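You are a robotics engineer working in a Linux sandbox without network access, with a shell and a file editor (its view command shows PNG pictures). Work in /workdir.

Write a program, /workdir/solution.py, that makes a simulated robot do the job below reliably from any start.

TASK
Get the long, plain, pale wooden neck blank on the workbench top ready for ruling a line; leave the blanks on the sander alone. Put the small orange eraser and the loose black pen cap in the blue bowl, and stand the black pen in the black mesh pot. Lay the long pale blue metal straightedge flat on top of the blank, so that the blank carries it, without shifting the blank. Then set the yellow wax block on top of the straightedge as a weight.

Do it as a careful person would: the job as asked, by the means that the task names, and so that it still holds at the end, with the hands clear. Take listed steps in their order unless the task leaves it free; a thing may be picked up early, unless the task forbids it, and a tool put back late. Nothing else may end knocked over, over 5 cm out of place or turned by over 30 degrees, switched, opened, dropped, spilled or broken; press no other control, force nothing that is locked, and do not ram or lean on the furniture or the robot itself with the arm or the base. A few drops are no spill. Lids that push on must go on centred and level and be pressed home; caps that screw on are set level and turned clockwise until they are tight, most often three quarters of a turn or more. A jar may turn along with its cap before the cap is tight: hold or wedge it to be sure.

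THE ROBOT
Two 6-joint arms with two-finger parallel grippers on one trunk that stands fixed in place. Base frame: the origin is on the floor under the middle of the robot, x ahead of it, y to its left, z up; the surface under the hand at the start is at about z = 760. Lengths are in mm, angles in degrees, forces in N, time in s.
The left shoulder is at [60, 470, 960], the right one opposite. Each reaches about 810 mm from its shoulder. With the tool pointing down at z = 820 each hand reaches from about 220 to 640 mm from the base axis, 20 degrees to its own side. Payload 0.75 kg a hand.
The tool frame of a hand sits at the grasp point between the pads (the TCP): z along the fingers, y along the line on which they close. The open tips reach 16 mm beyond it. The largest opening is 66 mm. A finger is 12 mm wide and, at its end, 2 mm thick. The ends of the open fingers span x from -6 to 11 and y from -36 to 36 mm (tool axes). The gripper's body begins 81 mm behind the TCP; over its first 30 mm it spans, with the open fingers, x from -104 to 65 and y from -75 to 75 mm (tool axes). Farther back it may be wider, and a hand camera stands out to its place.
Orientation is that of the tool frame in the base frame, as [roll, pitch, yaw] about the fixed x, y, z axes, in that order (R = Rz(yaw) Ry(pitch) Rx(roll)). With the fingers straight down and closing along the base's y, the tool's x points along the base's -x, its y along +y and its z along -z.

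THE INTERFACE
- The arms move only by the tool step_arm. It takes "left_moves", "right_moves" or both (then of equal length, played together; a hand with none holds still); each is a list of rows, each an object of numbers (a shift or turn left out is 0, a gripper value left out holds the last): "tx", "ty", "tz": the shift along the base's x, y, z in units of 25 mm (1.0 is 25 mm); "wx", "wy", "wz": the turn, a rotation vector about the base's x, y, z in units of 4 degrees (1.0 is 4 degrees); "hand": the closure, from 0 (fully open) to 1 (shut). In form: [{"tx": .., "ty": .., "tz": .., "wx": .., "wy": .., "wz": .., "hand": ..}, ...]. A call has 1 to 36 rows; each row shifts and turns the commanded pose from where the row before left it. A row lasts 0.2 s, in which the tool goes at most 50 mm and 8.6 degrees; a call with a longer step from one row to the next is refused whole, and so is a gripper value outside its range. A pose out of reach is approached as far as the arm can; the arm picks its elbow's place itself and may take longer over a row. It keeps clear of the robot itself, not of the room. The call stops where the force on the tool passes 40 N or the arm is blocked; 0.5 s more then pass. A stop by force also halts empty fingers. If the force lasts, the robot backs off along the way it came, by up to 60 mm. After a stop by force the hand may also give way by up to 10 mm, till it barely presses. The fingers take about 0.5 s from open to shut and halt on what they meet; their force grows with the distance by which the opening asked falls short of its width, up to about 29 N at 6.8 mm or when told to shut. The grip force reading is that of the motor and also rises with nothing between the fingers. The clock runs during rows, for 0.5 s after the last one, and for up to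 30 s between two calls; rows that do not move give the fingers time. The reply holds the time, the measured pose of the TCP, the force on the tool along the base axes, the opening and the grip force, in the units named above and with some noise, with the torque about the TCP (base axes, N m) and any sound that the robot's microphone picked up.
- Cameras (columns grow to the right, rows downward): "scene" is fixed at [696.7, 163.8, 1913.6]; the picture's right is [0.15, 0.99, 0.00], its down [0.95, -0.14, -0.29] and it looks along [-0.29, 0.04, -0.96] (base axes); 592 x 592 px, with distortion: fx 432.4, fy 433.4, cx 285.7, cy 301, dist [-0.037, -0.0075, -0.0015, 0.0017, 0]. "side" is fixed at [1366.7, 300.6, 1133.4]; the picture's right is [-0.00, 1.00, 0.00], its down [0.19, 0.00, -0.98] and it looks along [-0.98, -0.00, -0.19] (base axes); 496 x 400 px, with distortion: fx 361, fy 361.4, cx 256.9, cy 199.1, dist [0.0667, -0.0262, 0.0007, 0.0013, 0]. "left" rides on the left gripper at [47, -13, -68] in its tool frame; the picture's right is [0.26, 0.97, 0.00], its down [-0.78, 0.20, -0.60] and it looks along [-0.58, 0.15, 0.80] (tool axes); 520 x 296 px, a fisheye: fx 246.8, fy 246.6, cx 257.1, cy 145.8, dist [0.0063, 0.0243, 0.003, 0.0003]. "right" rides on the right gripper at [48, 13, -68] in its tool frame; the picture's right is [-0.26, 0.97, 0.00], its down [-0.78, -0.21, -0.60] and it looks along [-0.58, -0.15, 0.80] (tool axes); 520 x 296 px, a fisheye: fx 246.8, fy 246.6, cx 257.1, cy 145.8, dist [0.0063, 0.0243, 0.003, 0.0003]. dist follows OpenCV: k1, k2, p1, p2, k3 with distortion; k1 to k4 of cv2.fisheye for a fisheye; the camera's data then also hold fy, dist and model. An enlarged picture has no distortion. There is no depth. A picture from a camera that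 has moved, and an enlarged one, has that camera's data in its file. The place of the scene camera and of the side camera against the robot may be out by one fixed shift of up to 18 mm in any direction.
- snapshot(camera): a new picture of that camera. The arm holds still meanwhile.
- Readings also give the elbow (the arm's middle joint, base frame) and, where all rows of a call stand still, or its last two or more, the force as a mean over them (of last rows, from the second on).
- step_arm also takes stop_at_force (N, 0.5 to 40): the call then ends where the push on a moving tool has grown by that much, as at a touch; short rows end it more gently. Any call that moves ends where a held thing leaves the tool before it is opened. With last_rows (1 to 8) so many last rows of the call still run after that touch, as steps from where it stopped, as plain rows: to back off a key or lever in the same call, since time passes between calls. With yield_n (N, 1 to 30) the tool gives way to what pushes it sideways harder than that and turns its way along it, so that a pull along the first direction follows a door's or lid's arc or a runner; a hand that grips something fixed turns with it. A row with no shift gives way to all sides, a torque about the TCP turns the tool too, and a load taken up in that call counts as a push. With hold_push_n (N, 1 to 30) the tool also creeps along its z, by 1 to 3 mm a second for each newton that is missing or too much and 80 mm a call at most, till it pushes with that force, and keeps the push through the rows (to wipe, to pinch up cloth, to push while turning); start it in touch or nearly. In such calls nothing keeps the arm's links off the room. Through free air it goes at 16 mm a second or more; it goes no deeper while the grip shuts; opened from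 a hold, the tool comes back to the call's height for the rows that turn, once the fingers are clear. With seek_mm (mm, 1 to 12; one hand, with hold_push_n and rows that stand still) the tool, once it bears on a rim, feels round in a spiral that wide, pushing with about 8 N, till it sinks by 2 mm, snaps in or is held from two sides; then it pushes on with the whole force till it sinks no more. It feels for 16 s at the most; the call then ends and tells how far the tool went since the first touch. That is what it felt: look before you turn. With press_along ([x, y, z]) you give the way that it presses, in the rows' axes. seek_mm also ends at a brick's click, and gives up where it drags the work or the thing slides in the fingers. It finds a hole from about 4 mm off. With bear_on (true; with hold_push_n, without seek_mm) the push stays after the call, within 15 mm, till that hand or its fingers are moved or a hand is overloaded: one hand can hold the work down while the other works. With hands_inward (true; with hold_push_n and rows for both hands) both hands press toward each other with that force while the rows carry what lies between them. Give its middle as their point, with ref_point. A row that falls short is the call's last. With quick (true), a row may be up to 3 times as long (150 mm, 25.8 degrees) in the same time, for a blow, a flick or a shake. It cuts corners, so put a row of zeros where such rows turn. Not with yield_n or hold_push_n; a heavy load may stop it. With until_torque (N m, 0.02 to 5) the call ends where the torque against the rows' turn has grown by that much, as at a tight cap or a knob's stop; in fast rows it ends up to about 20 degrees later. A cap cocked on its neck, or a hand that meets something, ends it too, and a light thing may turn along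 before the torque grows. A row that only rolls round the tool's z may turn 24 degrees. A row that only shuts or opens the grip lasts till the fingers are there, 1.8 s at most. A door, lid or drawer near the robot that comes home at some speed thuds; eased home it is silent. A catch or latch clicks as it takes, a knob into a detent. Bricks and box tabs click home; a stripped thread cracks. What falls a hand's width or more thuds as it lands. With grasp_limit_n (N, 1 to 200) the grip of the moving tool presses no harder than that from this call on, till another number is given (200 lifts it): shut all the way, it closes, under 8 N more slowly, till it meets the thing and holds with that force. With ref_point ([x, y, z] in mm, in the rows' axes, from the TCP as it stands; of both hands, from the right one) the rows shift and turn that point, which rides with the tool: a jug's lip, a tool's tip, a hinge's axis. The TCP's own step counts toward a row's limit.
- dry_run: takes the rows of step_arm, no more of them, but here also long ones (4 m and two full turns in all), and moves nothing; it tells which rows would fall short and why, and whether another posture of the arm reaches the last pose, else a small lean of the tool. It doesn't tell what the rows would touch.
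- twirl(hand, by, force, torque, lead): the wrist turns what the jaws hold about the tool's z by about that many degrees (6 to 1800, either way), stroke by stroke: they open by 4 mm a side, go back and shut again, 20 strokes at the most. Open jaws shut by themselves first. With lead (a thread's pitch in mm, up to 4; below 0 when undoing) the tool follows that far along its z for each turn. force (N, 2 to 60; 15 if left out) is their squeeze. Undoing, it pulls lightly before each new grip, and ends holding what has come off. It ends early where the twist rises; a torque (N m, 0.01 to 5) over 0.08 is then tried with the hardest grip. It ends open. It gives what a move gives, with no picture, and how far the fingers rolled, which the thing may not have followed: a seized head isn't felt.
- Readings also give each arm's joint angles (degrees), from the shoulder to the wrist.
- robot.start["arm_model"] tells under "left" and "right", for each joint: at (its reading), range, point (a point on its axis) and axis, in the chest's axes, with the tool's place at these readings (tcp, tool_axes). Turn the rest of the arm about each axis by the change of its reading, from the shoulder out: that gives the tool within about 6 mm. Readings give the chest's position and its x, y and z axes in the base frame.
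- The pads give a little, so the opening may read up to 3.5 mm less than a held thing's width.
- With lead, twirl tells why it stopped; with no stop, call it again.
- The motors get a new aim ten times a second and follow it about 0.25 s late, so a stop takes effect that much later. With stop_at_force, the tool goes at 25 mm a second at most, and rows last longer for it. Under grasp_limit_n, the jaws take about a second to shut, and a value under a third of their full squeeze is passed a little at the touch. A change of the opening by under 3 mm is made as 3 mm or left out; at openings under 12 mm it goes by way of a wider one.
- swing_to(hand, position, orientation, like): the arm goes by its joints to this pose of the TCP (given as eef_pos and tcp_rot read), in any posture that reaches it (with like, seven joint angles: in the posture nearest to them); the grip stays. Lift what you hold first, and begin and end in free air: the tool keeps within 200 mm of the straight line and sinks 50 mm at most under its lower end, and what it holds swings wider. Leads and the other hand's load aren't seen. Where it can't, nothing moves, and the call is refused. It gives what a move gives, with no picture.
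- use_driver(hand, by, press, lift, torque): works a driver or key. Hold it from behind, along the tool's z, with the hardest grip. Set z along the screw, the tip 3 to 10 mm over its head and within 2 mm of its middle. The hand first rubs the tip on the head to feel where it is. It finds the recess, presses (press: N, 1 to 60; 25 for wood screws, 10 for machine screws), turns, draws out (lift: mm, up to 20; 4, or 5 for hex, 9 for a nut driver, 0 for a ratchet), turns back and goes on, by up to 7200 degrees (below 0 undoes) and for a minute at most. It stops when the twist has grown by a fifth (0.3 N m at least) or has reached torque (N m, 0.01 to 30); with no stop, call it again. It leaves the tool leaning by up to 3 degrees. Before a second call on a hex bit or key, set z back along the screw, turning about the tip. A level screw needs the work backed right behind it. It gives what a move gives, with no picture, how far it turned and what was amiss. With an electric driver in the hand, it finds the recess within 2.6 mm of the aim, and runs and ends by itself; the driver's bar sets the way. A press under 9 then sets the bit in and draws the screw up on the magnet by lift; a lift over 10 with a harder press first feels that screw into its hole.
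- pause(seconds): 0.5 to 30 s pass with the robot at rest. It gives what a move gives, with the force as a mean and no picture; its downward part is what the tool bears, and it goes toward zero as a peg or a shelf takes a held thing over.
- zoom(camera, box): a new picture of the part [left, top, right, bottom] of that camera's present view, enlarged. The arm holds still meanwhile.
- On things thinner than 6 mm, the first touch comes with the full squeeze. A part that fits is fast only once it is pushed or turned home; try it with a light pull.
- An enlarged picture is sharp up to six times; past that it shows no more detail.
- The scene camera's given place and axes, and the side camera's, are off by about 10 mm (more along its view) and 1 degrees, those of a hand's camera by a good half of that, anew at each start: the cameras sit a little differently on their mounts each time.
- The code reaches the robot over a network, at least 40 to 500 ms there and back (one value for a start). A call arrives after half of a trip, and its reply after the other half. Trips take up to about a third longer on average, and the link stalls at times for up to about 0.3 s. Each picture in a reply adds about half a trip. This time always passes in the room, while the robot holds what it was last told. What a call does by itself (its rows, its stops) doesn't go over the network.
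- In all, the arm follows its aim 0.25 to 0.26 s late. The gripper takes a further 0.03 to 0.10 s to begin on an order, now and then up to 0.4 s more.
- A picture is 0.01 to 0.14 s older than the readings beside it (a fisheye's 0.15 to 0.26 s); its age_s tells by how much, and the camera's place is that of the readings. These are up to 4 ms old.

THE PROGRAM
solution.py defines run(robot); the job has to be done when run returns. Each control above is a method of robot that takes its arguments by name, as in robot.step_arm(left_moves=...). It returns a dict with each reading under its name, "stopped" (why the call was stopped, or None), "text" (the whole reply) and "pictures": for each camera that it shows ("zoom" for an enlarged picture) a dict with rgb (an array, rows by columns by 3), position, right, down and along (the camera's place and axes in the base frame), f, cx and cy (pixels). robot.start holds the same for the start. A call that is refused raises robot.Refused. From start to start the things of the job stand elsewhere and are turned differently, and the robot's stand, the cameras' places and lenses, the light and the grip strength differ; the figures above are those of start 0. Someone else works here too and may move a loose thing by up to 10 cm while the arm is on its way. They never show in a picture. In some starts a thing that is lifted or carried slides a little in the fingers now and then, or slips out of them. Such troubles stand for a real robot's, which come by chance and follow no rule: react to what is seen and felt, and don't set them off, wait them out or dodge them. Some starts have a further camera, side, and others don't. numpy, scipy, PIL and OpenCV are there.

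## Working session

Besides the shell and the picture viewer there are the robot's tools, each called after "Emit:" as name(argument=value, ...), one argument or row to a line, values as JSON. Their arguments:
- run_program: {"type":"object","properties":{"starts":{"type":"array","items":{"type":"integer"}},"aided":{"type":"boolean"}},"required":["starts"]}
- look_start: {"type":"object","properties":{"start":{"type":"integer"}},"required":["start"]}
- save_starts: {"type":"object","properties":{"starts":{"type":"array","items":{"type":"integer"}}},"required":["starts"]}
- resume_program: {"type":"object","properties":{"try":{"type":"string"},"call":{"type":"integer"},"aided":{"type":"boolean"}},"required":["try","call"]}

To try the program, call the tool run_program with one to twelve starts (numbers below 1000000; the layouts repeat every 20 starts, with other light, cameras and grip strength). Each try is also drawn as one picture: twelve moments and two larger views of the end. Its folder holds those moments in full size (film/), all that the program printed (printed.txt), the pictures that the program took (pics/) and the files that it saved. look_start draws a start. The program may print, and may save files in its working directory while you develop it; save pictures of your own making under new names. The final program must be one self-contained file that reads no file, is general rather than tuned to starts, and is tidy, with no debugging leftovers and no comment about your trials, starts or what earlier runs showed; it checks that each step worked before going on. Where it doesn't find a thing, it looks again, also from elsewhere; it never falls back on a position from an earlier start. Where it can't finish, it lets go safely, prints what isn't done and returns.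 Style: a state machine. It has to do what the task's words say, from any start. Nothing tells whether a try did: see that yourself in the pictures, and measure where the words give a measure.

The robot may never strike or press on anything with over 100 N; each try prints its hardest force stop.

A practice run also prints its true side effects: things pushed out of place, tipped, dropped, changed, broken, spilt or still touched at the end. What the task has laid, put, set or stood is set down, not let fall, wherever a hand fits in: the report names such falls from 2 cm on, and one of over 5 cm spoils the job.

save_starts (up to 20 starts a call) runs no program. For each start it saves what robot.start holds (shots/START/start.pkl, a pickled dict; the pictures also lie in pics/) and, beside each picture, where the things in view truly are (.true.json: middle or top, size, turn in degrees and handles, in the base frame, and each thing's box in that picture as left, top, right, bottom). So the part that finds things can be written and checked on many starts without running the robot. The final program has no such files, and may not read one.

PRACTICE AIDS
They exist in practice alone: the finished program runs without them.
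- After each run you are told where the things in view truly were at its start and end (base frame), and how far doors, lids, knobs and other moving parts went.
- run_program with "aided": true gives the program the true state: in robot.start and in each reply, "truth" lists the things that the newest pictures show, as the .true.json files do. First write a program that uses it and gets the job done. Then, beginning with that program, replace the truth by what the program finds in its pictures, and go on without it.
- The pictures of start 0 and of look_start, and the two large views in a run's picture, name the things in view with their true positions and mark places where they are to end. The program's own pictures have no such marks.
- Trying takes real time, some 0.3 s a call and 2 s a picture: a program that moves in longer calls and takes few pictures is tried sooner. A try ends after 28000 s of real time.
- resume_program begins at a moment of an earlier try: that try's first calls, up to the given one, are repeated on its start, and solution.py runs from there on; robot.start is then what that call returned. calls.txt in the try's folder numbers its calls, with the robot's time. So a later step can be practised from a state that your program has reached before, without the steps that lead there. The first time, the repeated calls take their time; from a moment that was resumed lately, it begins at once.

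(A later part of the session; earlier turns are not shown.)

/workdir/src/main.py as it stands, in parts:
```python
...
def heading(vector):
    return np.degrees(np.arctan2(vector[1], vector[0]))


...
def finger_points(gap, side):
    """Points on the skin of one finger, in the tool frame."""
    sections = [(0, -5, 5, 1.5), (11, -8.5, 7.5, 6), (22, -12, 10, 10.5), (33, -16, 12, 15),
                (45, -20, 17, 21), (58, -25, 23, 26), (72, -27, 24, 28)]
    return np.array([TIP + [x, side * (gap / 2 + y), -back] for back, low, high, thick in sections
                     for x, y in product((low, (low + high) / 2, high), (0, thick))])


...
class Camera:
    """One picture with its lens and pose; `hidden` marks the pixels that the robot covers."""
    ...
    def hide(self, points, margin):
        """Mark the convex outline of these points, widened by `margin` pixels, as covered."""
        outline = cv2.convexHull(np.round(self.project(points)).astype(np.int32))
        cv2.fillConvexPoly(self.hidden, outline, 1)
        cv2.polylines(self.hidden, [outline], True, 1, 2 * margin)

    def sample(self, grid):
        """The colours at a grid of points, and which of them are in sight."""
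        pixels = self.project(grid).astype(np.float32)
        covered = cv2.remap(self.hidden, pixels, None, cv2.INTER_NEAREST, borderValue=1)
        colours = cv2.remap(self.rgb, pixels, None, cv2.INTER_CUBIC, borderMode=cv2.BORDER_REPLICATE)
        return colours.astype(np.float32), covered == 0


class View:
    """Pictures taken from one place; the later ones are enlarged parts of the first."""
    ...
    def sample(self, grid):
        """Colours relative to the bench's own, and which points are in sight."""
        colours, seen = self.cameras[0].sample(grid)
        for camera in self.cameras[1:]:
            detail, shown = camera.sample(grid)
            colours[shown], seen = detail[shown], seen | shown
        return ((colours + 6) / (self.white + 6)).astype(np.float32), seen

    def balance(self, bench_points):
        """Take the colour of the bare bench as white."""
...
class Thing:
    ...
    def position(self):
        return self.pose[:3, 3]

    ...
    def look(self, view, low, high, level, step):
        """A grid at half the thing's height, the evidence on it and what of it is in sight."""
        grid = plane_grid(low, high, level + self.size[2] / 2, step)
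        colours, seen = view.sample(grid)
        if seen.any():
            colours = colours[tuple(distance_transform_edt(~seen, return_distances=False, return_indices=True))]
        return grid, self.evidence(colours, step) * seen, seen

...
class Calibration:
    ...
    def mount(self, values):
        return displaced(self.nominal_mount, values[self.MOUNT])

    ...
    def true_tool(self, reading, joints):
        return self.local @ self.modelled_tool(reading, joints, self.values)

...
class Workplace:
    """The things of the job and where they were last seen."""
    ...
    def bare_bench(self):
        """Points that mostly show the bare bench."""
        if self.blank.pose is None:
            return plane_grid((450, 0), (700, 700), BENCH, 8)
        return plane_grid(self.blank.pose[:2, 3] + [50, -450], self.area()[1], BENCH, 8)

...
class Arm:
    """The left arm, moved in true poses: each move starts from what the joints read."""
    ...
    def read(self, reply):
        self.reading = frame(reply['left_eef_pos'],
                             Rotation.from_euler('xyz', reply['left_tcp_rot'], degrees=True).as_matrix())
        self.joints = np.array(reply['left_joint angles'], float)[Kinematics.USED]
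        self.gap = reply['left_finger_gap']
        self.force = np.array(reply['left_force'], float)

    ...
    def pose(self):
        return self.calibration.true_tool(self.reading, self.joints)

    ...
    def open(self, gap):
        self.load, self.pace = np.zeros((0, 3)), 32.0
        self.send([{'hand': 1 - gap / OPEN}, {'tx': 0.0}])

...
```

```bash
cd /workdir && cat src/p5_world.py src/p6_plan.py src/p7_arm.py
```

```text
# ---------------------------------------------------------------------------------- the workplace

BOWL_FLOOR, BOWL_RIM = BENCH + 3, BENCH + 50
POT_FLOOR, POT_RIM, POT_RADIUS = BENCH + 4, BENCH + 98, 40.0


def box_distance(points, low, high):
    beyond = np.maximum(low - points, points - high)
    return np.linalg.norm(np.maximum(beyond, 0), axis=-1) + np.minimum(beyond.max(axis=-1), 0)


def line_distance(points, start, end):
    line = np.subtract(end, start)
    share = np.clip((points - start) @ line / (line @ line), 0, 1)
    return np.linalg.norm(points - start - share[:, None] * line, axis=-1)


class Workplace:
    """The things of the job and where they were last seen."""

    def __init__(self):
        self.blank = Bar('neck blank', 822, (59, 45), -0.5)
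        self.straightedge = Bar('straightedge', 1020, (44, 44), 1.0)
        self.eraser = Thing('eraser', block(62, 22, 12) + 12 * X, tinted(51, 10, 0.35, 0.55), 360,
                            hull=block(38, 22.5, 12.5), mark=((31, 0, 12), (1.05, 1.12, 1.12)))
        self.cap = Thing('pen cap', rod((-31, 3.5), (-14, 6), (13, 6), (30, 2)), thin_and_black, 360)
        self.pen = Thing('pen', rod((-70, 4.5), (48, 4.5), (70, 1)), thin_and_black, 360)
        self.wax = Thing('wax block', block(70, 45, 22), tinted(84, 12, 0.22, 0.38), 180)
        self.bowl = Thing('bowl', vessel((8, 47), (50, 55)), tinted(-135, 25, 0.2, 0.33), 0)
        self.pot = Thing('pot', vessel((0, POT_RADIUS), (98, POT_RADIUS)), black_mesh, 0)
        self.things = [self.bowl, self.pot, self.wax, self.eraser, self.pen, self.cap]
        self.pen_in_pot = False

    def area(self):
        """The corners of the part of the bench that the job takes place on."""
        middle = self.blank.pose[:2, 3]
        return middle - [95, 490], middle + [330, 400]

    def bare_bench(self):
        """Points that mostly show the bare bench."""
        if self.blank.pose is None:
            return plane_grid((450, 0), (700, 700), BENCH, 8)
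        return plane_grid(self.blank.pose[:2, 3] + [50, -450], self.area()[1], BENCH, 8)

    @staticmethod
    def apart(points, thing):
        """The level distance of points from a thing's middle."""
        if thing.pose is None:
            return np.full(points.shape[:-1], np.inf)
        return np.linalg.norm(points[..., :2] - thing.position[:2], axis=-1)

    def resting_place(self, thing, eye, point):
        """Where a thing that was seen at this point truly lies: on a bar, in the bowl or on the bench."""
        def at_level(level):
            sight = point + thing.size[2] / 2 * Z - eye
            return eye + sight * (level + thing.size[2] / 2 - eye[2]) / sight[2] - thing.size[2] / 2 * Z

        if thing not in (self.bowl, self.pot):
            for bar in (self.straightedge, self.blank):
                if bar.inset(at_level(bar.pose[2, 3])) > -1:
                    return at_level(bar.pose[2, 3])
            if self.apart(at_level(BOWL_FLOOR), self.bowl) < 50:
                return at_level(BOWL_FLOOR)
        return at_level(BENCH)

    def find(self, thing, view, radius=None):
        """Look for a thing within `radius` of its last place, or else on the whole bench."""
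        low, high = self.area()
        level = BENCH if thing in (self.bowl, self.pot) else BAR_TOP
        if radius is not None:
            low, high = (np.clip(thing.position[:2] + shift, low, high) for shift in (-radius, radius))
            level = thing.position[2]

        def allowed(grid):
            return self.apart(grid, self.pot) > (POT_RADIUS + 8 if thing.evidence is thin_and_black else -1)

        fits = []
        for guess in thing.candidates(view, low, high, level, allowed):
            quality, pose = thing.fit(view, guess, level)
            rest = self.resting_place(thing, view.eye, pose[:3, 3])
            if abs(rest[2] - level) > 0.5:
                quality, pose = thing.fit(view, [*rest[:2], heading(pose[:, 0])], rest[2])
            fits.append((quality, pose))
        quality, pose = max(fits, key=lambda fit: fit[0], default=(0, None))
        self.dbg = fits
        if quality > 0.5:
            thing.pose = pose
        return quality > 0.5

    def find_bars(self, view, stretch=False):
        """Find the straightedge, on the blank or beside it, and the blank unless it is covered."""
        if not self.straightedge.locate(view, stretch=stretch):
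            return False
        if self.blank.pose is not None:
            on_top = BAR_TOP + BAR_HEIGHT
            sight = self.straightedge.pose[:3, 3] - view.eye
            if self.blank.inset(view.eye + sight * (on_top - view.eye[2]) / sight[2]) > 0:
                return self.straightedge.locate(view, on_top)
        return self.blank.locate(view, beside=self.straightedge, stretch=stretch)

    def room(self, points, moved, hollow=False):
        """The distance of each point from the nearest obstacle other than `moved`."""
        height = points[:, 2]
        bowl, pot = (np.c_[self.apart(points, thing), height] for thing in (self.bowl, self.pot))
        distances = [height - BENCH, points[:, 1] - self.area()[0][1],
                     line_distance(bowl, (46, BENCH), (54, BOWL_RIM - 1)) - 3]
        if hollow:
            distances.append(line_distance(pot, (POT_RADIUS - 2, BENCH), (POT_RADIUS - 2, POT_RIM)) - 12)
        else:
            grown = np.array([POT_RADIUS + 4, POT_RIM + 2]) + self.pen_in_pot * np.array([25, 42])
            distances.append(box_distance(pot, -grown, grown))
        for thing in (self.blank, self.straightedge, self.wax, self.eraser, self.pen, self.cap):
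            if thing is not moved and thing.pose is not None:
                local = carry(np.linalg.inv(thing.pose), points)
                distances.append(box_distance(local, thing.body.min(axis=0), thing.body.max(axis=0)))
        return np.min(distances, axis=0)


# ---------------------------------------------------------------------------------- planning

DOWN = np.diag([-1.0, 1.0, -1.0])   # fingers straight down, closing along y
HOVER = 65.0                        # height above a grasp or set-down from which the hand looks


@dataclass
class Handling:
    """How a thing is taken between the fingers."""
    width: float
    opening: float              # of the fingers on the way down
    letting_go: float           # opening that frees it
    tip_height: float           # of the fingertips above what the thing rests on
    force: float
    places: tuple = (0,)        # where along the thing the fingers may go
    leans: tuple = (0, 10, 20, 30)      # of the hand about the line on which the fingers close
    rolls: tuple = (0, 10)              # of the hand about the thing's length
    lift: float = HOVER
    pace: float = 20.0                  # mm a row while it is carried


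@dataclass
class Grasp:
    handling: Handling
    place: float
    flip: float
    lean: float
    roll: float

    def tool(self, roll):
        """The tool's pose in the thing's frame."""
        axes = rotation(roll * X) @ rotation(self.lean * Y) @ rotation(self.flip * Z) @ DOWN
        dip = abs(axes[2, 0]) * TIP_WIDTH / 2 + abs(axes[2, 1]) * self.handling.opening / 2
        return frame([self.place, 0, self.handling.tip_height + dip] - axes @ TIP, axes)

    @property
    def approach(self):
        return self.tool(self.roll)

    @property
    def holding(self):
        """The pads square the thing up as they close, which takes the roll out."""
        return self.tool(0)


@dataclass
class Site:
    """Where a thing is to be set down, and how much play it has there."""
    middle: np.ndarray          # of the floor that it is to rest on
    yaws: tuple
    play: tuple                 # first search steps for along, aside, yaw, tilt, roll and height
    aside: float = 0.0          # wanted offset from the middle, across the thing
    upright: bool = False
    hover: float = HOVER


class Planner:
    """Picks hand poses that the arm reaches easily and that keep clear of everything else."""

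    def __init__(self, kinematics, workplace):
        self.kinematics = kinematics
        self.workplace = workplace

    def strain(self, tool):
        """Grows near full stretch, near a joint's stop and near a straight wrist."""
        joints = self.kinematics.inverse(tool)
        low, high = self.kinematics.limits.T
        stretch = np.linalg.norm(self.kinematics.to_wrist(tool))
        excess = np.r_[(stretch - 545) / 8, (stretch - 580) / 1.5, (28 - joints[4]) / 4,
                       (20 - np.minimum(joints - low, high - joints)) / 2]
        return (np.maximum(excess, 0)**2).sum() + (joints[5] / 150)**2

    def crowding(self, tool, gap, moved):
        """Grows as the hand nears an obstacle; parts far from the fingertips need more room."""
        points = hand_points(gap)
        wanted = 0.13 * (TIP[2] - points[:, 2])
        return max((wanted - self.workplace.room(carry(tool, points), moved)).max(), 0)**2

    def set_down(self, thing, grasp, holding, site):
        """The cost and the tool pose of the best way to set the held thing down."""
        middle = (thing.body.min(axis=0) + thing.body.max(axis=0)) / 2
        stance = rotation(-90 * np.sign(grasp.place) * Y) if site.upright else np.eye(3)

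        def resting(values):
            along, aside, yaw, tilt, roll, height = values
            axes = rotation(yaw * Z) @ rotation(tilt * Y) @ rotation(roll * X) @ stance
            depth = -((thing.body - middle) @ axes[2]).min()
            centre = site.middle + rotation(yaw * Z) @ [along, aside, depth + abs(height)]
            return frame(centre - axes @ middle, axes)

        def cost(values):
            along, aside, _, tilt, roll, height = values
            pose = resting(values)
            tool = pose @ holding
            squeeze = min(self.workplace.room(carry(pose, thing.body) + Z, thing, hollow=True).min() - 1, 0)
            wishes = np.array([along / 8, (abs(aside) - site.aside) / 5, tilt / 8, roll / 10, height / 3])
            return (wishes @ wishes + squeeze**2 + self.crowding(tool, grasp.handling.letting_go, thing)
                    + max(self.strain(tool), self.strain(raised(tool, site.hover))))

        starts = [[0, aside, yaw, 0, 0, 0] for yaw in site.yaws for aside in {site.aside, -site.aside}]
        rough = [climb(lambda values: -cost(values), start, 2 * np.array(site.play) * [0, 0, 0, 1, 1, 0], 1)
                 for start in starts]
        best, score = max((climb(lambda values: -cost(values), start, site.play, 3)
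                           for start, _ in sorted(rough, key=lambda found: -found[1])[:3]),
                          key=lambda found: found[1])
        return -score, resting(best) @ holding

    def grasp(self, thing, handling, site):
        """The grasp that costs least, counting the set-down that it leads to."""
        options = []
        for place, flip, lean, roll in product(handling.places, (0, 180), *(
                {sign * angle for angle in angles for sign in (-1, 1)}
                for angles in (handling.leans, handling.rolls))):
            grasp = Grasp(handling, place, flip, lean, roll)
            tool = thing.pose @ grasp.approach
            cost = (max(self.strain(tool), self.strain(raised(tool, HOVER))) + (lean / 20)**2 + (roll / 6)**2
                    + self.crowding(tool, handling.opening, thing))
            options.append((cost, grasp))
        best, tried = (150, None), set()
        for cost, grasp in sorted(options, key=lambda option: option[0]):
            if cost < best[0] and (grasp.place, grasp.flip, grasp.lean) not in tried and len(tried) < 10:
                tried.add((grasp.place, grasp.flip, grasp.lean))
                best = min(best, (cost + self.set_down(thing, grasp, grasp.holding, site)[0], grasp), key=lambda option: option[0])
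        self.dbg = best[0]
        if best[1] is None:
            raise Setback(f'the hand cannot take the {thing.name} from where it lies to where it belongs')
        return best[1]

    def arc(self, start, goal, count):
        """Poses from start to goal, as the joints swing evenly and the height changes evenly."""
        first, last = self.kinematics.inverse(start), self.kinematics.inverse(goal)
        poses = []
        for share in np.linspace(0, 1, count):
            poses.append(self.kinematics.forward(first + share * (last - first)))
            poses[-1][2, 3] = start[2, 3] + share * (goal[2, 3] - start[2, 3])
        return poses

    def way(self, start, goal, gap, load, moved):
        """The lowest clear way from start to goal; `load` are points of the held thing."""
        points = np.vstack([hand_points(gap), load])
        margin = 14 if len(load) else 22
        for height in np.arange(min(start[2, 3], goal[2, 3]), 1060, 6):
            ends = [raised(pose, max(height - pose[2, 3], 0)) for pose in (start, goal)]
            poses = self.arc(*ends, 40)
            if self.workplace.room(np.vstack([carry(pose, points) for pose in poses]), moved).min() > margin:
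                break
        return poses


# ---------------------------------------------------------------------------------- moving and looking

def rows_between(poses, pace):
    """Rows for step_arm along these poses, easing in and out, `pace` mm a row at the most."""
    steps = np.array([difference(after, before) for before, after in zip(poses, poses[1:])])
    effort = np.maximum(np.linalg.norm(steps[:, :3], axis=1) / pace,
                        np.linalg.norm(steps[:, 3:], axis=1) / min(pace / 3.5, 7)) + 1e-6
    marks = np.r_[0, np.cumsum(effort)]
    count = int(marks[-1]) + 3
    speeds = np.minimum(np.minimum(np.arange(1, count + 1), np.arange(count, 0, -1)) / 3, 1)
    stations = [poses[0]]
    for mark in np.cumsum(speeds) / speeds.sum() * marks[-1]:
        leg = min(np.searchsorted(marks, mark), len(steps)) - 1
        stations.append(displaced(poses[leg], steps[leg] * (mark - marks[leg]) / effort[leg]))
    return [dict(zip(('tx', 'ty', 'tz', 'wx', 'wy', 'wz'),
                     (difference(after, before) / np.repeat([25, 4], 3)).tolist()))
            for before, after in zip(stations, stations[1:])]


class Arm:
    """The left arm, moved in true poses: each move starts from what the joints read."""

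    def __init__(self, robot):
        self.robot = robot
        self.kinematics = Kinematics(robot.start)
        self.read(robot.start)
        mount = np.linalg.inv(self.reading) @ Camera(robot.start['pictures']['left']).given
        self.calibration = Calibration(self.kinematics, mount)
        self.load = np.zeros((0, 3))    # points of the held thing, in the tool frame
        self.pace = 32.0

    def read(self, reply):
        self.reading = frame(reply['left_eef_pos'],
                             Rotation.from_euler('xyz', reply['left_tcp_rot'], degrees=True).as_matrix())
        self.joints = np.array(reply['left_joint angles'], float)[Kinematics.USED]
        self.gap = reply['left_finger_gap']
        self.force = np.array(reply['left_force'], float)

    @property
    def pose(self):
        return self.calibration.true_tool(self.reading, self.joints)

    @property
    def holds_something(self):
        return len(self.load) > 0 and self.gap > 3.5

    def send(self, rows, **options):
        for first in range(0, len(rows), 36):
            try:
                reply = self.robot.step_arm(left_moves=rows[first:first + 36], **options)
            except self.robot.Refused as refusal:
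                raise Setback(f'a move was refused: {refusal}') from None
            self.read(reply)
            if reply['stopped']:
                raise Setback(f'a move was stopped: {reply["stopped"]}')
            if len(self.load) and not self.holds_something:
                raise Setback('the fingers have shut on nothing')

    def follow(self, poses, pace=None):
        """Go from where the tool is through these poses."""
        readings = [self.kinematics.forward(self.calibration.joints_for(pose)) for pose in (self.pose, *poses)]
        self.send(rows_between(readings, pace or self.pace) + [{'tx': 0.0}])

    def settle(self, goal, near=3.0, tries=3):
        """Move to a pose, and again while the soft joints leave the tool more than `near` mm off."""
        for _ in range(tries):
            error = difference(goal, self.pose)
            if np.linalg.norm(error[:3]) < near and np.linalg.norm(error[3:]) < near / 3:
                return
            self.follow([goal])

    def lower(self, goal, slack):
        """Come down by halves, keeping over the goal. The tool may meet something `slack` mm early."""
        push, moving = 0.0, False
        for _ in range(14):
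            error = difference(goal, self.pose)
            height = -error[2]
            if height < 0.7 or (height < slack and push > 4):
                return
            if push > (14 if moving else 35):
                raise Setback(f'the hand met something {height:.0f} mm above where it was going')
            drop = height if height < 5 else height / 2 + 1
            if np.linalg.norm(error[:2]) > 3 + height / 4:
                drop = min(drop, 2.0)
            self.follow([raised(goal, height - drop)], pace=min(self.pace, 4 + drop / 3))
            gained = height - (self.pose[2, 3] - goal[2, 3])
            moving |= gained > 4
            push = 0.0 if gained > 0.6 * drop else push + drop - gained
        raise Setback('the hand does not come to rest where it should')

    def open(self, gap):
        self.load, self.pace = np.zeros((0, 3)), 32.0
        self.send([{'hand': 1 - gap / OPEN}, {'tx': 0.0}])

    def shut(self, force):
        self.send([{'hand': 1.0}] + [{'tx': 0.0}] * 4, grasp_limit_n=force)

    def wait(self):
        self.read(self.robot.pause(seconds=0.6))

    def hand_camera(self):
        self.wait()
        return Camera(self.robot.snapshot(camera='left')['pictures']['left'])

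    def match(self, camera, joints):
        """Mask the fingers and their load in a hand picture and give it its true pose."""
        camera.pose = self.calibration.mount(self.calibration.values)
        for side in (-1, 1):
            camera.hide(finger_points(self.gap, side), 4)
        if len(self.load):
            camera.hide(self.load, 10)
        return self.calibration.place(camera, joints)

    def scene_cameras(self, spots):
        """The scene camera's whole picture and an enlargement round each spot, with the arm masked."""
        whole = Camera(self.robot.snapshot(camera='scene')['pictures']['scene'])
        cameras = [whole] + [self.enlarge(whole, spot) for spot in spots]
        elbow, wrist, _ = self.kinematics.links(self.joints)
        ball = 45 * np.vstack([np.eye(3), -np.eye(3)])
        parts = [carry(self.pose, points) for points in
                 (finger_points(self.gap, -1), finger_points(self.gap, 1), HAND_BODY)]
        parts += [np.vstack([one + ball, other + ball]) for one, other in
                  ((self.kinematics.shoulder, elbow), (elbow, wrist), (wrist, carry(self.pose, -120 * Z)))]
        for camera in cameras:
            camera.pose = self.calibration.scene_pose(camera)
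            for points in parts:
                camera.hide(points, int(camera.focal[0] / 200))
        return cameras

    def enlarge(self, whole, spot):
        half = 260 * whole.focal[0] / np.linalg.norm(spot - whole.pose[:3, 3])
        middle = np.clip(whole.project(spot), half, np.array(whole.rgb.shape[1::-1]) - half)
        box = np.r_[middle - half, middle + half].astype(int).tolist()
        return Camera(self.robot.zoom(camera='scene', box=box)['pictures']['zoom'])
```

```bash
cd /workdir && cat src/p8_job.py dev/tail.py dev/pics.py
```

```text
# ---------------------------------------------------------------------------------- the steps of the job

ALL_WAYS = tuple(range(0, 360, 30))


class Step:
    """One thing and where it is to go. The defaults suit a small loose thing."""

    def __init__(self, job, task, thing, handling):
        self.job, self.place = job, job.workplace
        self.task, self.thing, self.handling = task, thing, handling
        self.setbacks = 0

    def see_thing(self):
        """With the hand above the thing: find it afresh."""
        return self.job.refind(self.thing)

    def see_site(self):
        """With the thing held above its site: find the site afresh."""
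        return True

    def see_result(self):
        """With the hand raised again: find the thing where it was set down."""
        return self.job.refind(self.thing)


class PutInBowl(Step):
    def __init__(self, job, task, thing, handling, aside):
        super().__init__(job, task, thing, handling)
        self.aside = aside

    def needs(self):
        return [self.thing, self.place.bowl]

    def site(self):
        return Site(np.r_[self.place.bowl.position[:2], BOWL_FLOOR], ALL_WAYS, (5, 5, 10, 6, 6, 4), self.aside)

    def see_site(self):
        return self.job.refind(self.place.bowl)

    def done(self):
        return self.thing.pose is not None and self.place.apart(self.thing.position, self.place.bowl) < 48


class StandInPot(Step):
    def needs(self):
        return [self.thing, self.place.pot]

    def site(self):
        return Site(np.r_[self.place.pot.position[:2], POT_FLOOR], ALL_WAYS, (4, 4, 10, 6, 6, 0),
                    upright=True, hover=POT_RIM - POT_FLOOR + 22)

    def see_site(self):
        return self.job.refind(self.place.pot, by_hand=False)

    def see_result(self):
        self.job.hand_view()
        self.job.scene_view([self.place.pot.position])
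        self.thing.pose, self.place.pen_in_pot = None, True
        return True

    def done(self):
        return self.place.pen_in_pot


class LayStraightedge(Step):
    def needs(self):
        return [self.thing, self.place.blank]

    def site(self):
        blank = self.place.blank
        along = blank.local(self.thing.pose[:3, 3])[0]
        return Site(carry(blank.pose, np.clip(along, -120, 120) * X), (heading(blank.pose[:, 0]),), (0,) * 6,
                    hover=22)

    def see_thing(self):
        self.job.hand_view()
        return self.place.find_bars(self.job.scene_view([]))

    def see_site(self):
        self.job.hand_view()
        self.job.scene_view([])
        return True

    see_result = see_thing

    def done(self):
        ends = self.place.blank.pose[:3, 3] + np.outer((-0.5, 0.5), self.place.blank.pose[:3, 0]) * self.place.blank.length
        return self.thing.pose[2, 3] > BAR_TOP + 10 and np.abs(self.thing.local(ends)[:, 1]).max() < 8


class WeighDown(Step):
    def needs(self):
        return [self.thing, self.place.straightedge]

    def site(self):
        bar = self.place.straightedge
        along = bar.local(self.place.blank.pose[:3, 3])[0] / 2
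        yaw = heading(bar.pose[:, 0])
        return Site(carry(bar.pose, along * X), (yaw, yaw + 180), (15, 0, 0, 0, 0, 0), hover=40)

    def see_site(self):
        self.job.hand_view()
        return self.place.find_bars(self.job.scene_view([]))

    def done(self):
        return self.thing.pose is not None and self.place.straightedge.inset(self.thing.position) > 12


# ---------------------------------------------------------------------------------- the state machine

class State(Enum):
    CALIBRATE = auto()
    SURVEY = auto()
    CHOOSE = auto()
    APPROACH = auto()
    GRASP = auto()
    CARRY = auto()
    SET_DOWN = auto()
    CHECK = auto()
    RECOVER = auto()
    FINISH = auto()
    END = auto()


def hand_pose(position, yaw, lean=0.0, toward=0.0):
    """Fingers down and turned by `yaw`, then leant so that they point toward a compass heading."""
    return frame(position, rotation(lean * rotation(toward * Z) @ -Y) @ rotation(yaw * Z) @ DOWN)


class Job:
    PARKED = hand_pose((100, 200, 1150), -70)   # out of the scene camera's way
    RIGHT_STOWED = np.array([130, -80, 1140])
    MOST_SETBACKS = 6

    def __init__(self, robot):
        self.robot = robot
        self.arm = Arm(robot)
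        self.workplace = place = Workplace()
        self.planner = Planner(self.arm.kinematics, place)
        self.steps = [
            PutInBowl(self, 'put the eraser in the bowl', place.eraser,
                      Handling(22, 40, 30, 2.5, 12, places=(8,)), aside=11),
            PutInBowl(self, 'put the pen cap in the bowl', place.cap, Handling(12, 28, 20, 1.5, 10), aside=18),
            StandInPot(self, 'stand the pen in the pot', place.pen,
                       Handling(9, 26, 34, 1.0, 14, places=(-38, 38), leans=(10, 20, 30), rolls=(0,))),
            LayStraightedge(self, 'lay the straightedge on the blank', place.straightedge,
                            Handling(44, 60, 62, -16, 200, leans=(0,), rolls=(0,), lift=44, pace=8)),
            WeighDown(self, 'set the wax block on the straightedge', place.wax,
                      Handling(45, 66, 62, 6, 18, leans=(0, 10, 20), rolls=(0, 8)))]
        self.step = self.grasp = self.holding = self.picked_at = self.goal = None
        self.surveyed = False

    def run(self):
        handlers = {State.CALIBRATE: self.calibrate, State.SURVEY: self.survey, State.CHOOSE: self.choose,
                    State.APPROACH: self.approach, State.GRASP: self.take, State.CARRY: self.bring,
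                    State.SET_DOWN: self.set_down, State.CHECK: self.check, State.RECOVER: self.recover,
                    State.FINISH: self.finish}
        state = State.CALIBRATE
        while state is not State.END:
            try:
                self.note(state)
                state = handlers[state]()
            except Setback as setback:
                print(f'{state.name}: {setback}')
                if self.step is None or state is State.FINISH:
                    return
                self.step.setbacks += 1
                state = State.RECOVER if self.step.setbacks < self.MOST_SETBACKS else State.FINISH

    def note(self, state):
        pass

    # -- looking and travelling

    def hand_view(self):
        camera = self.arm.hand_camera()
        self.arm.match(camera, self.arm.joints)
        return View([camera]).balance(self.workplace.bare_bench())

    def scene_view(self, spots):
        return View(self.arm.scene_cameras(spots)).balance(self.workplace.bare_bench())

    def whole_bench(self):
        return self.scene_view([self.workplace.blank.pose[:3, 3] + [110, y, 0] for y in (380, 30, -300)])

    def refind(self, thing, by_hand=True):
        """Look for a thing near its last place with one camera and, failing that, with the other."""
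        views = [self.hand_view, lambda: self.scene_view([thing.position])]
        return any(self.workplace.find(thing, view(), 130) for view in (views if by_hand else views[::-1]))

    def travel(self, goal):
        """Go up as far as needed, across, and down to the goal."""
        arm = self.arm
        moved = self.step.thing if len(arm.load) else None
        poses = self.planner.way(arm.pose, goal, arm.gap, arm.load, moved)
        if poses[0][2, 3] > arm.pose[2, 3] + 3:
            arm.settle(poses[0], near=6, tries=2)
        arm.follow(poses[1:])
        arm.settle(goal, near=5, tries=2)

    def park(self):
        if self.workplace.blank.pose is None:
            self.arm.follow(self.planner.arc(self.arm.pose, self.PARKED, 20)[1:])
        else:
            self.travel(self.PARKED)

    def lookouts(self):
        """Hand poses from which its camera sees the bench in different ways."""
        middle = np.r_[self.workplace.blank.pose[:2, 3], BENCH]
        return [hand_pose(middle + offset, *turn) for offset, *turn in (
            ((20, 0, 240), 0), ((0, 70, 155), -90), ((30, 100, 155), 60),
            ((140, -30, 165), -20, 15, -20), ((40, -210, 185), -30, 25, -50))]

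    # -- the states

    def calibrate(self):
        arm, place, calibration = self.arm, self.workplace, self.arm.calibration
        right = frame(self.robot.start['right_eef_pos'])
        if right[1, 3] > -200:
            self.robot.step_arm(right_moves=rows_between([right, frame(self.RIGHT_STOWED)], 30))
        self.park()
        if not place.find_bars(self.scene_view([]), stretch=True):
            raise Setback('the blank and the straightedge are not in sight')
        view = self.whole_bench()
        calibration.map = BenchMap(view, place.blank, place.straightedge)
        pictures = []
        for pose in self.lookouts():
            self.travel(pose)
            pictures.append((arm.hand_camera(), arm.joints))
        if not calibration.fit_fingers([camera for camera, _ in pictures], arm.gap):
            raise Setback('the hand camera does not show the fingers clearly')
        if sum(arm.match(*picture) for picture in pictures) < 3:
            raise Setback('the hand camera does not recognise the bench')
        for camera in view.cameras:
            camera.pose = calibration.scene_pose(camera)
        self.take_stock(view)
        return State.CHOOSE

    def take_stock(self, view):
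        place = self.workplace
        if not place.find_bars(view):
            raise Setback('the blank and the straightedge are not in sight')
        for thing in place.things:
            if not place.find(thing, view):
                thing.pose = None
        place.pen_in_pot &= place.pen.pose is None

    def survey(self):
        self.park()
        self.take_stock(self.whole_bench())
        self.surveyed = True
        return State.CHOOSE

    def choose(self):
        self.step = next((step for step in self.steps if not step.done()), None)
        if self.step is None:
            return State.FINISH if self.surveyed else State.SURVEY
        self.surveyed = False
        for thing in self.step.needs():
            if thing.pose is None:
                self.search(thing)
        return State.APPROACH

    def search(self, thing):
        for pose in self.lookouts():
            self.travel(pose)
            if self.workplace.find(thing, self.hand_view()):
                return
        raise Setback(f'the {thing.name} is nowhere to be seen')

    def approach(self):
        step, thing = self.step, self.step.thing
        for _ in range(4):
            self.grasp = self.planner.grasp(thing, step.handling, step.site())
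            aim = thing.pose @ self.grasp.approach
            self.travel(raised(aim, HOVER))
            self.arm.open(step.handling.opening)
            if not step.see_thing():
                raise Setback(f'the {thing.name} is no longer where it was')
            change = difference(thing.pose @ self.grasp.approach, aim)
            if np.linalg.norm(change[:3]) < 12 and np.linalg.norm(change[3:]) < 12:
                return State.GRASP
        raise Setback(f'the {thing.name} is somewhere else at each look')

    def take(self):
        arm, thing, handling = self.arm, self.step.thing, self.step.handling
        self.picked_at = thing.pose @ self.grasp.approach
        arm.lower(self.picked_at, slack=3)
        arm.shut(handling.force)
        if not 0.6 * handling.width - 1.5 < arm.gap < handling.width + 5:
            raise Setback(f'the fingers shut to {arm.gap:.0f} mm, which is not the width of the {thing.name}')
        self.holding = self.grasp.holding
        arm.load, arm.pace = carry(np.linalg.inv(self.holding), thing.body), handling.pace
        arm.settle(raised(self.picked_at, handling.lift), near=5, tries=3)
        return State.CARRY

    def bring(self):
        step = self.step
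        for _ in range(4):
            site = step.site()
            _, self.goal = self.planner.set_down(step.thing, self.grasp, self.holding, site)
            self.travel(raised(self.goal, site.hover))
            if not step.see_site():
                raise Setback(f'the place for the {step.thing.name} is no longer where it was')
            shift = step.site().middle - site.middle
            if np.linalg.norm(shift) < 12:
                self.goal = frame(shift) @ self.goal
                return State.SET_DOWN
        raise Setback(f'the place for the {step.thing.name} is somewhere else at each look')

    def set_down(self):
        arm, step = self.arm, self.step
        arm.lower(raised(self.goal, -1), slack=10)
        step.thing.pose = self.goal @ np.linalg.inv(self.holding)
        arm.open(step.handling.letting_go)
        arm.settle(raised(self.goal, HOVER), near=8, tries=2)
        return State.CHECK

    def check(self):
        self.arm.open(OPEN)
        if not (self.step.see_result() and self.step.done()):
            raise Setback(f'the {self.step.thing.name} is not seen where it was set down')
        return State.CHOOSE

    def recover(self):
        arm = self.arm
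        if arm.holds_something:
            self.travel(raised(self.picked_at, self.step.handling.lift))
            view = self.whole_bench()
            for thing in (self.workplace.bowl, self.workplace.pot):
                self.workplace.find(thing, view)
            return State.CARRY
        arm.open(self.step.handling.opening)
        arm.settle(raised(arm.pose, HOVER), near=8, tries=2)
        return State.SURVEY

    def finish(self):
        if self.arm.holds_something:
            self.travel(raised(self.picked_at, self.step.handling.lift))
            self.arm.lower(self.picked_at, slack=10)
            self.arm.open(self.step.handling.letting_go)
            self.arm.settle(raised(self.picked_at, HOVER), near=8, tries=2)
        undone = [step.task for step in self.steps if not step.done()]
        print('Not done: ' + '; '.join(undone) if undone else 'All steps are done.')
        return State.END


def run(robot):
    Job(robot).run()


# ---- development logging
import pickle, traceback, time
class _Proxy:
    def __init__(s, robot):
        s.r=robot; s.start=robot.start; s.Refused=robot.Refused; s.log=[('start',{},robot.start,None)]; s.job=None; s.out=open('trace.txt','w'); s.truth={}; s.n=0; s.t=0
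    def say(s,*a): print(*a,file=s.out); s.out.flush()
    def __getattr__(s,name):
        def call(**kw):
            r=getattr(s.r,name)(**kw); s.n+=1
            for t in r.get('truth') or []: s.truth[t['name']]=t
            j=s.job; C=j.arm.calibration
            s.log.append((name,kw,r,dict(values=C.values.copy(),local=C.local.copy(),load=j.arm.load.copy(),holding=j.holding,poses={t.name:t.pose for t in j.workplace.things+[j.workplace.blank,j.workplace.straightedge]})))
            if 'left_eef_pos' in r and name=='step_arm':
                s.t=r['time']; rows=kw.get('left_moves',[]); d=np.array([[q.get(k,0) for k in('tx','ty','tz')] for q in rows]).reshape(-1,3).sum(0)*25
                T=C.true_tool(frame(r['left_eef_pos'],Rotation.from_euler('xyz',r['left_tcp_rot'],degrees=True).as_matrix()),np.array(r['left_joint angles'])[Kinematics.USED])
                s.say(f'  {s.n} t{s.t:.0f} {len(rows)}r d',np.round(d,1),'tip',np.round(carry(T,TIP),1),'F',np.round(r['left_force']),'gap',r['left_finger_gap'],r['stopped'] or '')
            return r
        return call
_N={'eraser':'eraser','pen cap':'pen cap','pen':'ballpoint pen','wax block':'wax block','bowl':'parts bowl','pot':'pen pot','straightedge':'straightedge','neck blank':'long neck blank'}
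def run(robot):
    np.set_printoptions(precision=2,suppress=True,linewidth=200)
    P=_Proxy(robot)
    def tr(name):
        t=P.truth.get(_N[name]); return f"true {t['centre']} yaw {t['yaw']} tilt {t['tilt']}" if t else ''
    def wrap(cls,name,show):
        f=getattr(cls,name); f=getattr(f,'orig',f)
        def g(self,*a,**k):
            r=f(self,*a,**k); P.say(show(self,r,*a,**k)); return r
        g.orig=f; setattr(cls,name,g)
    pz=lambda t: f'{np.round(t.pose[:3,3],1)} yaw {heading(t.pose[:,0]):.2f}' if t.pose is not None else 'none'
    wrap(Workplace,'find',lambda s,r,t,v,rad=None:f" find {t.name} {'hand' if v.cameras[0].fisheye else 'scene'} {r} q{np.round(sorted([f[0] for f in s.dbg],reverse=True)[:4],2)} {pz(t)} {tr(t.name)}")
    wrap(Bar,'locate',lambda s,r,*a,**k:f" bar {s.name} {r} q{s.quality:.2f} {pz(s)} {tr(s.name)}")
    wrap(Calibration,'place',lambda s,r,*a:f" place {r} {int(s.dbg[0])}/{s.dbg[1]} own {np.round(s.dbg2[-1],2) if r else ''}")
    wrap(Planner,'grasp',lambda s,r,*a:f" grasp {r.place,r.flip,r.lean,r.roll} cost {s.dbg:.0f}")
    wrap(Arm,'lower',lambda s,r,goal,**k:f" lowered err {np.round(difference(s.pose,goal),2)}")
    job=Job.__new__(Job); P.job=job; job.__init__(P)
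    job.note=lambda st:P.say(f'{st.name} {job.step.thing.name if job.step else ""} call {P.n} t{P.t:.0f}')
    try: job.run()
    finally:
        P.say('calib',job.arm.calibration.values); pickle.dump(P.log,open('log.pkl','wb'))
import sys,pickle,cv2,numpy as np
L=pickle.load(open(f'/workdir/runs/{sys.argv[1]}/log.pkl','rb')); ims=[]
ids=[int(a) for a in sys.argv[2:]]
if not ids: print([(i,k.get('camera')[0]+n[0]) for i,(n,k,r,_) in enumerate(L) if n in('snapshot','zoom')]); sys.exit()
for i in ids:
    im=next(iter(L[i][2]['pictures'].values()))['rgb']; im=cv2.resize(im,None,fx=520/im.shape[1],fy=520/im.shape[1],interpolation=cv2.INTER_AREA).copy()
    ims.append(cv2.putText(im,str(i),(20,25),0,.7,(255,0,0),2))
n=3 if len(ims)>4 or len(ims)==3 else min(2,len(ims)); rows=[]
for k in range(0,len(ims),n):
    R=ims[k:k+n]; h=max(i.shape[0] for i in R); R=np.hstack([np.pad(i,((0,h-i.shape[0]),(0,0),(0,0))) for i in R]); rows.append(np.pad(R,((0,0),(0,520*n-R.shape[1]),(0,0))))
cv2.imwrite('/workdir/view/a.png',np.vstack(rows)[...,::-1])
```

```bash
cd /workdir && cat runs/008_start0/trace.txt | tail -50; python3 dev/pics.py 008_start0; python3 dev/pics.py 008_start0 32
```

```text
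  86 t151 6r d [ 0.1  0.6 65. ] tip [395.6 217.4 900.1] F [  1.   0. -10.] gap 39.9 
  87 t152 4r d [ 3.  -2.9 18. ] tip [398.7 213.1 919.3] F [ 4. -1. -9.] gap 39.9 
SURVEY eraser call 87 t152
  88 t156 15r d [-291.4  -11.4  213.9] tip [ 105.   192.7 1142. ] F [  1.  -2. -10.] gap 39.9 
  89 t157 4r d [-5.7  8.9 -7.9] tip [  97.8  202.1 1138.3] F [  2. -13.  11.] gap 39.9 
 bar straightedge True q0.78 [332.2 398.  782. ] yaw 90.15 true [328.0, 400.0, 771.0] yaw -90.0 tilt 0
 bar neck blank True q0.92 [404.8 328.5 782. ] yaw 90.19 true [400.0, 330.0, 771.0] yaw -90.0 tilt 0
 find bowl scene True q[0.97 0.95 0.67] [587.7 209.9 760. ] yaw 0.00 true [583.0, 211.0, 785.0] yaw -76.0 tilt 0
 find pot scene True q[0.85 0.84 0.77] [541.4 -94.7 760. ] yaw 0.00 true [536.0, -94.0, 809.0] yaw 142.0 tilt 0
 find wax block scene True q[0.92 0.92 0.92] [616.2 338.1 760. ] yaw 74.82 true [612.0, 339.0, 771.0] yaw -106.0 tilt 0
 find eraser scene True q[0.85 0.85 0.85 0.81] [393.2 209.4 782. ] yaw 0.00 true [398.0, 211.0, 788.0] yaw 0.0 tilt 0
 find pen scene True q[0.86 0.82 0.25 0.25] [393.   79.2 782. ] yaw 91.34 true [388.0, 80.0, 786.0] yaw 1.0 tilt 90
 find pen cap scene True q[0.64 0.64 0.34 0.34] [400.1 -43.7 782. ] yaw -2.56 true [394.0, -42.0, 787.0] yaw -87.0 tilt 91
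CHOOSE eraser call 93 t157
APPROACH eraser call 93 t157
 grasp (8, 0, -20, 0) cost 3
  94 t170 17r d [ 295.4    6.9 -286.3] tip [399.4 211.7 860.6] F [ 1. -2.  7.] gap 39.9 
  95 t171 4r d [ 2.1 -2.3 -9.3] tip [398.3 214.1 846.3] F [-8.  6.  3.] gap 39.9 
  96 t172 4r d [ 2.9 -4.5  4.9] tip [402.2 210.8 849.8] F [-11.  10.   0.] gap 39.9 
  97 t173 2r d [0. 0. 0.] tip [402.4 210.7 849.9] F [-11.   9.   0.] gap 39.9 
 place True 100/106 own [-0.15 -0.07 -0.07  0.    0.01 -0.01]
 find eraser hand False q[] [393.2 209.4 782. ] yaw 0.00 true [398.0, 211.0, 788.0] yaw 0.0 tilt 0
 find eraser scene False q[] [393.2 209.4 782. ] yaw 0.00 true [398.0, 211.0, 788.0] yaw 0.0 tilt 0
RECOVER eraser call 101 t173
  102 t177 2r d [0. 0. 0.] tip [403.1 210.3 850. ] F [-9.  7.  1.] gap 39.9 
  103 t179 6r d [ 0.2  0.6 65. ] tip [400.8 211.9 899.7] F [  0.   1. -11.] gap 39.9 
  104 t180 4r d [ 1.9 -1.3 15.2] tip [404.1 209.6 913.6] F [  2.   0. -10.] gap 39.9 
SURVEY eraser call 104 t180
  105 t184 16r d [-296.9   -7.9  219.7] tip [ 104.1  195.2 1142.3] F [ 1. -2. -8.] gap 39.9 
  106 t185 4r d [-5.   6.4 -8.2] tip [  99.5  201.6 1139.1] F [  3. -14.  12.] gap 39.9 
  107 t187 4r d [-0.2  0.2 -5.1] tip [  99.7  201.6 1135.1] F [  2. -13.  10.] gap 39.9 
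 bar straightedge True q0.78 [332.2 398.  782. ] yaw 90.15 true [328.0, 400.0, 771.0] yaw -90.0 tilt 0
 bar neck blank True q0.92 [404.8 329.  782. ] yaw 90.23 true [400.0, 330.0, 771.0] yaw -90.0 tilt 0
 find bowl scene True q[0.97 0.95 0.69] [587.4 210.1 760. ] yaw 0.00 true [583.0, 211.0, 785.0] yaw -76.0 tilt 0
 find pot scene True q[0.85 0.85 0.77] [540.9 -94.8 760. ] yaw 0.00 true [536.0, -94.0, 809.0] yaw 142.0 tilt 0
 find wax block scene True q[0.92 0.92 0.92] [616.4 338.  760. ] yaw 74.46 true [612.0, 339.0, 771.0] yaw -106.0 tilt 0
 find eraser scene True q[0.86 0.86 0.85 0.81] [393.2 209.9 782. ] yaw 0.00 true [398.0, 211.0, 788.0] yaw 0.0 tilt 0
 find pen scene True q[0.86 0.83 0.23 0.22] [393.   79.2 782. ] yaw 91.34 true [388.0, 80.0, 786.0] yaw 1.0 tilt 90
 find pen cap scene True q[0.65 0.65 0.31 0.31] [398.6 -43.4 782. ] yaw 178.98 true [394.0, -42.0, 787.0] yaw -87.0 tilt 91
CHOOSE eraser call 111 t187
APPROACH eraser call 111 t187
 grasp (8, 0, -20, 0) cost 3
  112 t200 17r d [ 293.6    8.1 -283.2] tip [399.5 214.7 857.8] F [-0. -2.  6.] gap 39.9 
  113 t201 4r d [ 2.  -4.8 -6.5] tip [398.4 211.7 847.7] F [-11.  10.  -0.] gap 39.9 
  114 t202 2r d [0. 0. 0.] tip [398.6 211.7 847.9] F [-9.  9.  1.] gap 39.9 
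 place True 94/105 own [-0.2  -0.35 -0.14  0.01  0.01  0.01]
 find eraser hand False q[] [393.2 209.9 782. ] yaw 0.00 true [398.0, 211.0, 788.0] yaw 0.0 tilt 0
 find eraser scene False q[] [393.2 209.9 782. ] yaw 0.00 true [398.0, 211.0, 788.0] yaw 0.0 tilt 0
FINISH eraser call 118 t202
calib [  7.99  -0.19 -11.76  -0.07   0.11  -0.42   1.36  -2.05  -0.01  -0.47   0.1    0.4   -0.54   0.18  -0.24   1.59  -0.81  -0.85   0.27]
[(3, 'ss'), (4, 'ss'), (5, 'sz'), (6, 'sz'), (7, 'sz'), (11, 'ls'), (14, 'ls'), (18, 'ls'), (22, 'ls'), (26, 'ls'), (32, 'ls'), (33, 'ss'), (34, 'sz'), (41, 'ss'), (42, 'sz'), (43, 'sz'), (44, 'sz'), (50, 'ls'), (51, 'ss'), (52, 'sz'), (58, 'ss'), (59, 'sz'), (60, 'sz'), (61, 'sz'), (66, 'ls'), (67, 'ss'), (68, 'sz'), (75, 'ss'), (76, 'sz'), (77, 'sz'), (78, 'sz'), (82, 'ls'), (83, 'ss'), (84, 'sz'), (90, 'ss'), (91, 'sz'), (92, 'sz'), (93, 'sz'), (99, 'ls'), (100, 'ss'), (101, 'sz'), (108, 'ss'), (109, 'sz'), (110, 'sz'), (111, 'sz'), (116, 'ls'), (117, 'ss'), (118, 'sz')]
```

View /workdir/view/a.png

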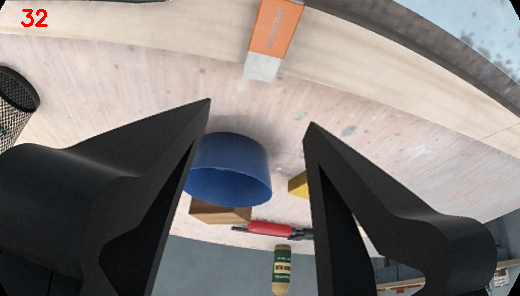

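```bash
cd /workdir && cat > dev/lib.py <<'E'
import sys,pickle,cv2,numpy as np
sys.path.insert(0,'/workdir/src')
from main import *
np.set_printoptions(precision=2,suppress=True,linewidth=200)
def load(run): return pickle.load(open(f'/workdir/runs/{run}/log.pkl','rb'))
class Fake:
    def __init__(s,start): s.start=start
def state(L,i):
    """arm and workplace as they were just after call i had been digested"""
    arm=Arm(Fake(L[0][2])); W=Workplace()
    r=next(L[k][2] for k in range(i,-1,-1) if 'left_eef_pos' in L[k][2]); arm.read(r)
    nxt=L[min(i+1,len(L)-1)][3]; arm.calibration.values=nxt['values']; arm.calibration.local=nxt['local']; arm.load=L[i][3]['load']
    for t in W.things+[W.blank,W.straightedge]: t.pose=L[i][3]['poses'][t.name]
    return arm,W
def hand(L,i):
    arm,W=state(L,i); c=Camera(L[i][2]['pictures']['left']); C=arm.calibration
    c.pose=C.mount(C.values)
    for side in (-1,1): c.hide(finger_points(arm.gap,side),4)
    if len(arm.load): c.hide(arm.load,10)
    c.pose=C.true_tool(c.given@np.linalg.inv(C.nominal_mount),arm.joints)@C.mount(C.values)
    return arm,W,View([c]).balance(W.bare_bench())
E
cat > dev/d1.py <<'E'
from lib import *
L=load('008_start0'); arm,W,v=hand(L,32)
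t=W.eraser; print(v.white,t.pose[:3,3])
g,e,s=t.look(v,t.position[:2]-150,t.position[:2]+150,782,2)
col,_=v.sample(g)
logs=np.log(col); ch=np.stack([logs[...,0]-logs[...,1],logs[...,1]-logs[...,2]]); print(heading(ch)[73:78,73:78],np.hypot(*ch)[73:78,73:78])
im=np.hstack([np.clip(col*160,0,255)*s[...,None],np.repeat(e[...,None]*255,3,2)]).astype(np.uint8)
cv2.imwrite('/workdir/view/a.png',cv2.resize(im,None,fx=3,fy=3)[...,::-1])
E
cd dev && python3 d1.py
```

```text
[210. 196. 193.] [390.95 208.98 782.  ]
[[38.49 36.95 28.87 29.68 36.99]
 [39.75 40.99 30.77 27.38 38.12]
 [39.26 38.91 35.19 36.44 34.97]
 [38.3  38.84 29.63 31.92 38.8 ]
 [39.32 36.26 31.   31.87 36.39]] [[0.41 0.42 0.23 0.14 0.37]
 [0.41 0.4  0.18 0.14 0.33]
 [0.4  0.41 0.25 0.25 0.33]
 [0.39 0.4  0.26 0.16 0.35]
 [0.41 0.4  0.19 0.16 0.35]]
```

View /workdir/view/a.png

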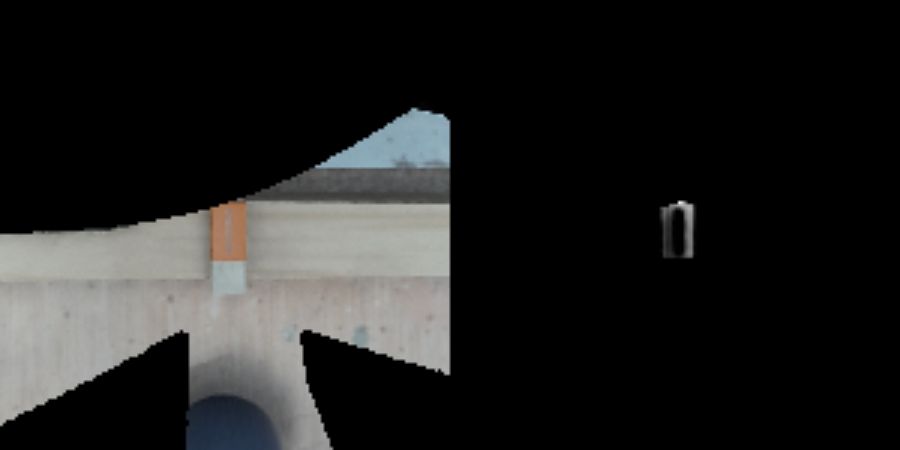

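```bash
cd /workdir && cat dev/tt.py; ls dev; ls shots/100 shots/100/pics; ls runs/004_start2 runs/004_start2/pics | head -40
```

```text
from tc import *
N={'eraser':'eraser','pen cap':'pen cap','pen':'ballpoint pen','wax block':'wax block','bowl':'parts bowl','pot':'pen pot'}
def rep(W,th,ok,T):
    f=sorted(W.dbg,key=lambda f:-f[0]); c=np.array(T[N[th.name]]['centre'][:2])
    if not f: return f'{th.name[:6]} --'
    other=[q for q,p in f if np.linalg.norm(p[:2,3]-f[0][1][:2,3])>15]
    e=f[0][1][:2,3]-c
    return f"{th.name[:6]} {f[0][0]:.2f}/{max(other,default=0):.2f} ({e[0]:.1f},{e[1]:.1f})"+(f" {heading(f[0][1][:,0]):.0f}" if th.period else '')
if __name__=='__main__':
  for d in sys.argv[1:]:
    L,v,C,H,bl,se=setup(d); G=pickle.load(open(f'gt_{d}.pkl','rb')); T=truth(d.split('start')[1])
    for c in v.cameras: c.pose=displaced(c.given,G['scene'])
    W=Workplace(); W.straightedge.locate(v); W.blank.locate(v,beside=W.straightedge); v.balance(W.bare_bench())
    t0=time.time(); print(d,' | '.join(rep(W,th,W.find(th,v),T) for th in W.things),round(time.time()-t0,1))
    C.fit_fingers([h[0] for h in H[:4]],H[0][2]); P=[th.pose for th in W.things]
    for g in G['views'][:(4 if len(H)<10 else 30)]:
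        c=next(h[0] for h in H if np.allclose(h[0].given[:3,3],g['cam'].pos)); hide(C,c,g['mv']['left_finger_gap']); c.pose=displaced(c.given,g['x'])
        hv=View([c]).balance(W.bare_bench()); o=[]
        for th,p in zip(W.things,P):
            th.pose=p; pts=carry(p,th.hull)[None]; vis=c.sample(pts)[1].mean()
            if vis>0.5 and np.linalg.norm(p[:2,3]-hv.eye[:2])<1.3*(hv.eye[2]-780):
                o.append(rep(W,th,W.find(th,hv,110),T)+f' v{vis:.1f}'); th.pose=p
        if o: print('    ',' | '.join(o))
build.sh
camlib.py
d1.py
explore_head.py
fing.pkl
fing.py
gt.py
gt_003_start0.pkl
gt_003_start1.pkl
gt_003_start3.pkl
gt_004_start13.pkl
gt_004_start2.pkl
gt_004_start5.pkl
gt_004_start6.pkl
kin.py
lib.py
o1.txt
o3.txt
pics.py
t1.py
t2.py
t3.py
tail.py
tb.py
tc.py
tp.py
tt.py
tv.py
v1.py
v2.py
shots/100:
pics
start.pkl

shots/100/pics:
000_left.json
000_left.png
000_left.true.json
000_right.json
000_right.png
000_right.true.json
000_scene.json
000_scene.png
000_scene.true.json
000_side.json
000_side.png
000_side.true.json
runs/004_start2:
calls.txt
film
film.png
log.pkl
pics
printed.txt
solution.py

runs/004_start2/pics:
000_left.json
000_left.png
000_right.json
000_right.png
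000_scene.json
000_scene.png
000_side.json
000_side.png
003_scene.json
003_scene.png
004_zoom.json
004_zoom.png
005_zoom.json
005_zoom.png
006_zoom.json
006_zoom.png
010_left.json
010_left.png
012_left.json
012_left.png
015_left.json
015_left.png
017_left.json
017_left.png
021_left.json
021_left.png
022_zoom.json
022_zoom.png
024_left.json
024_left.png
```

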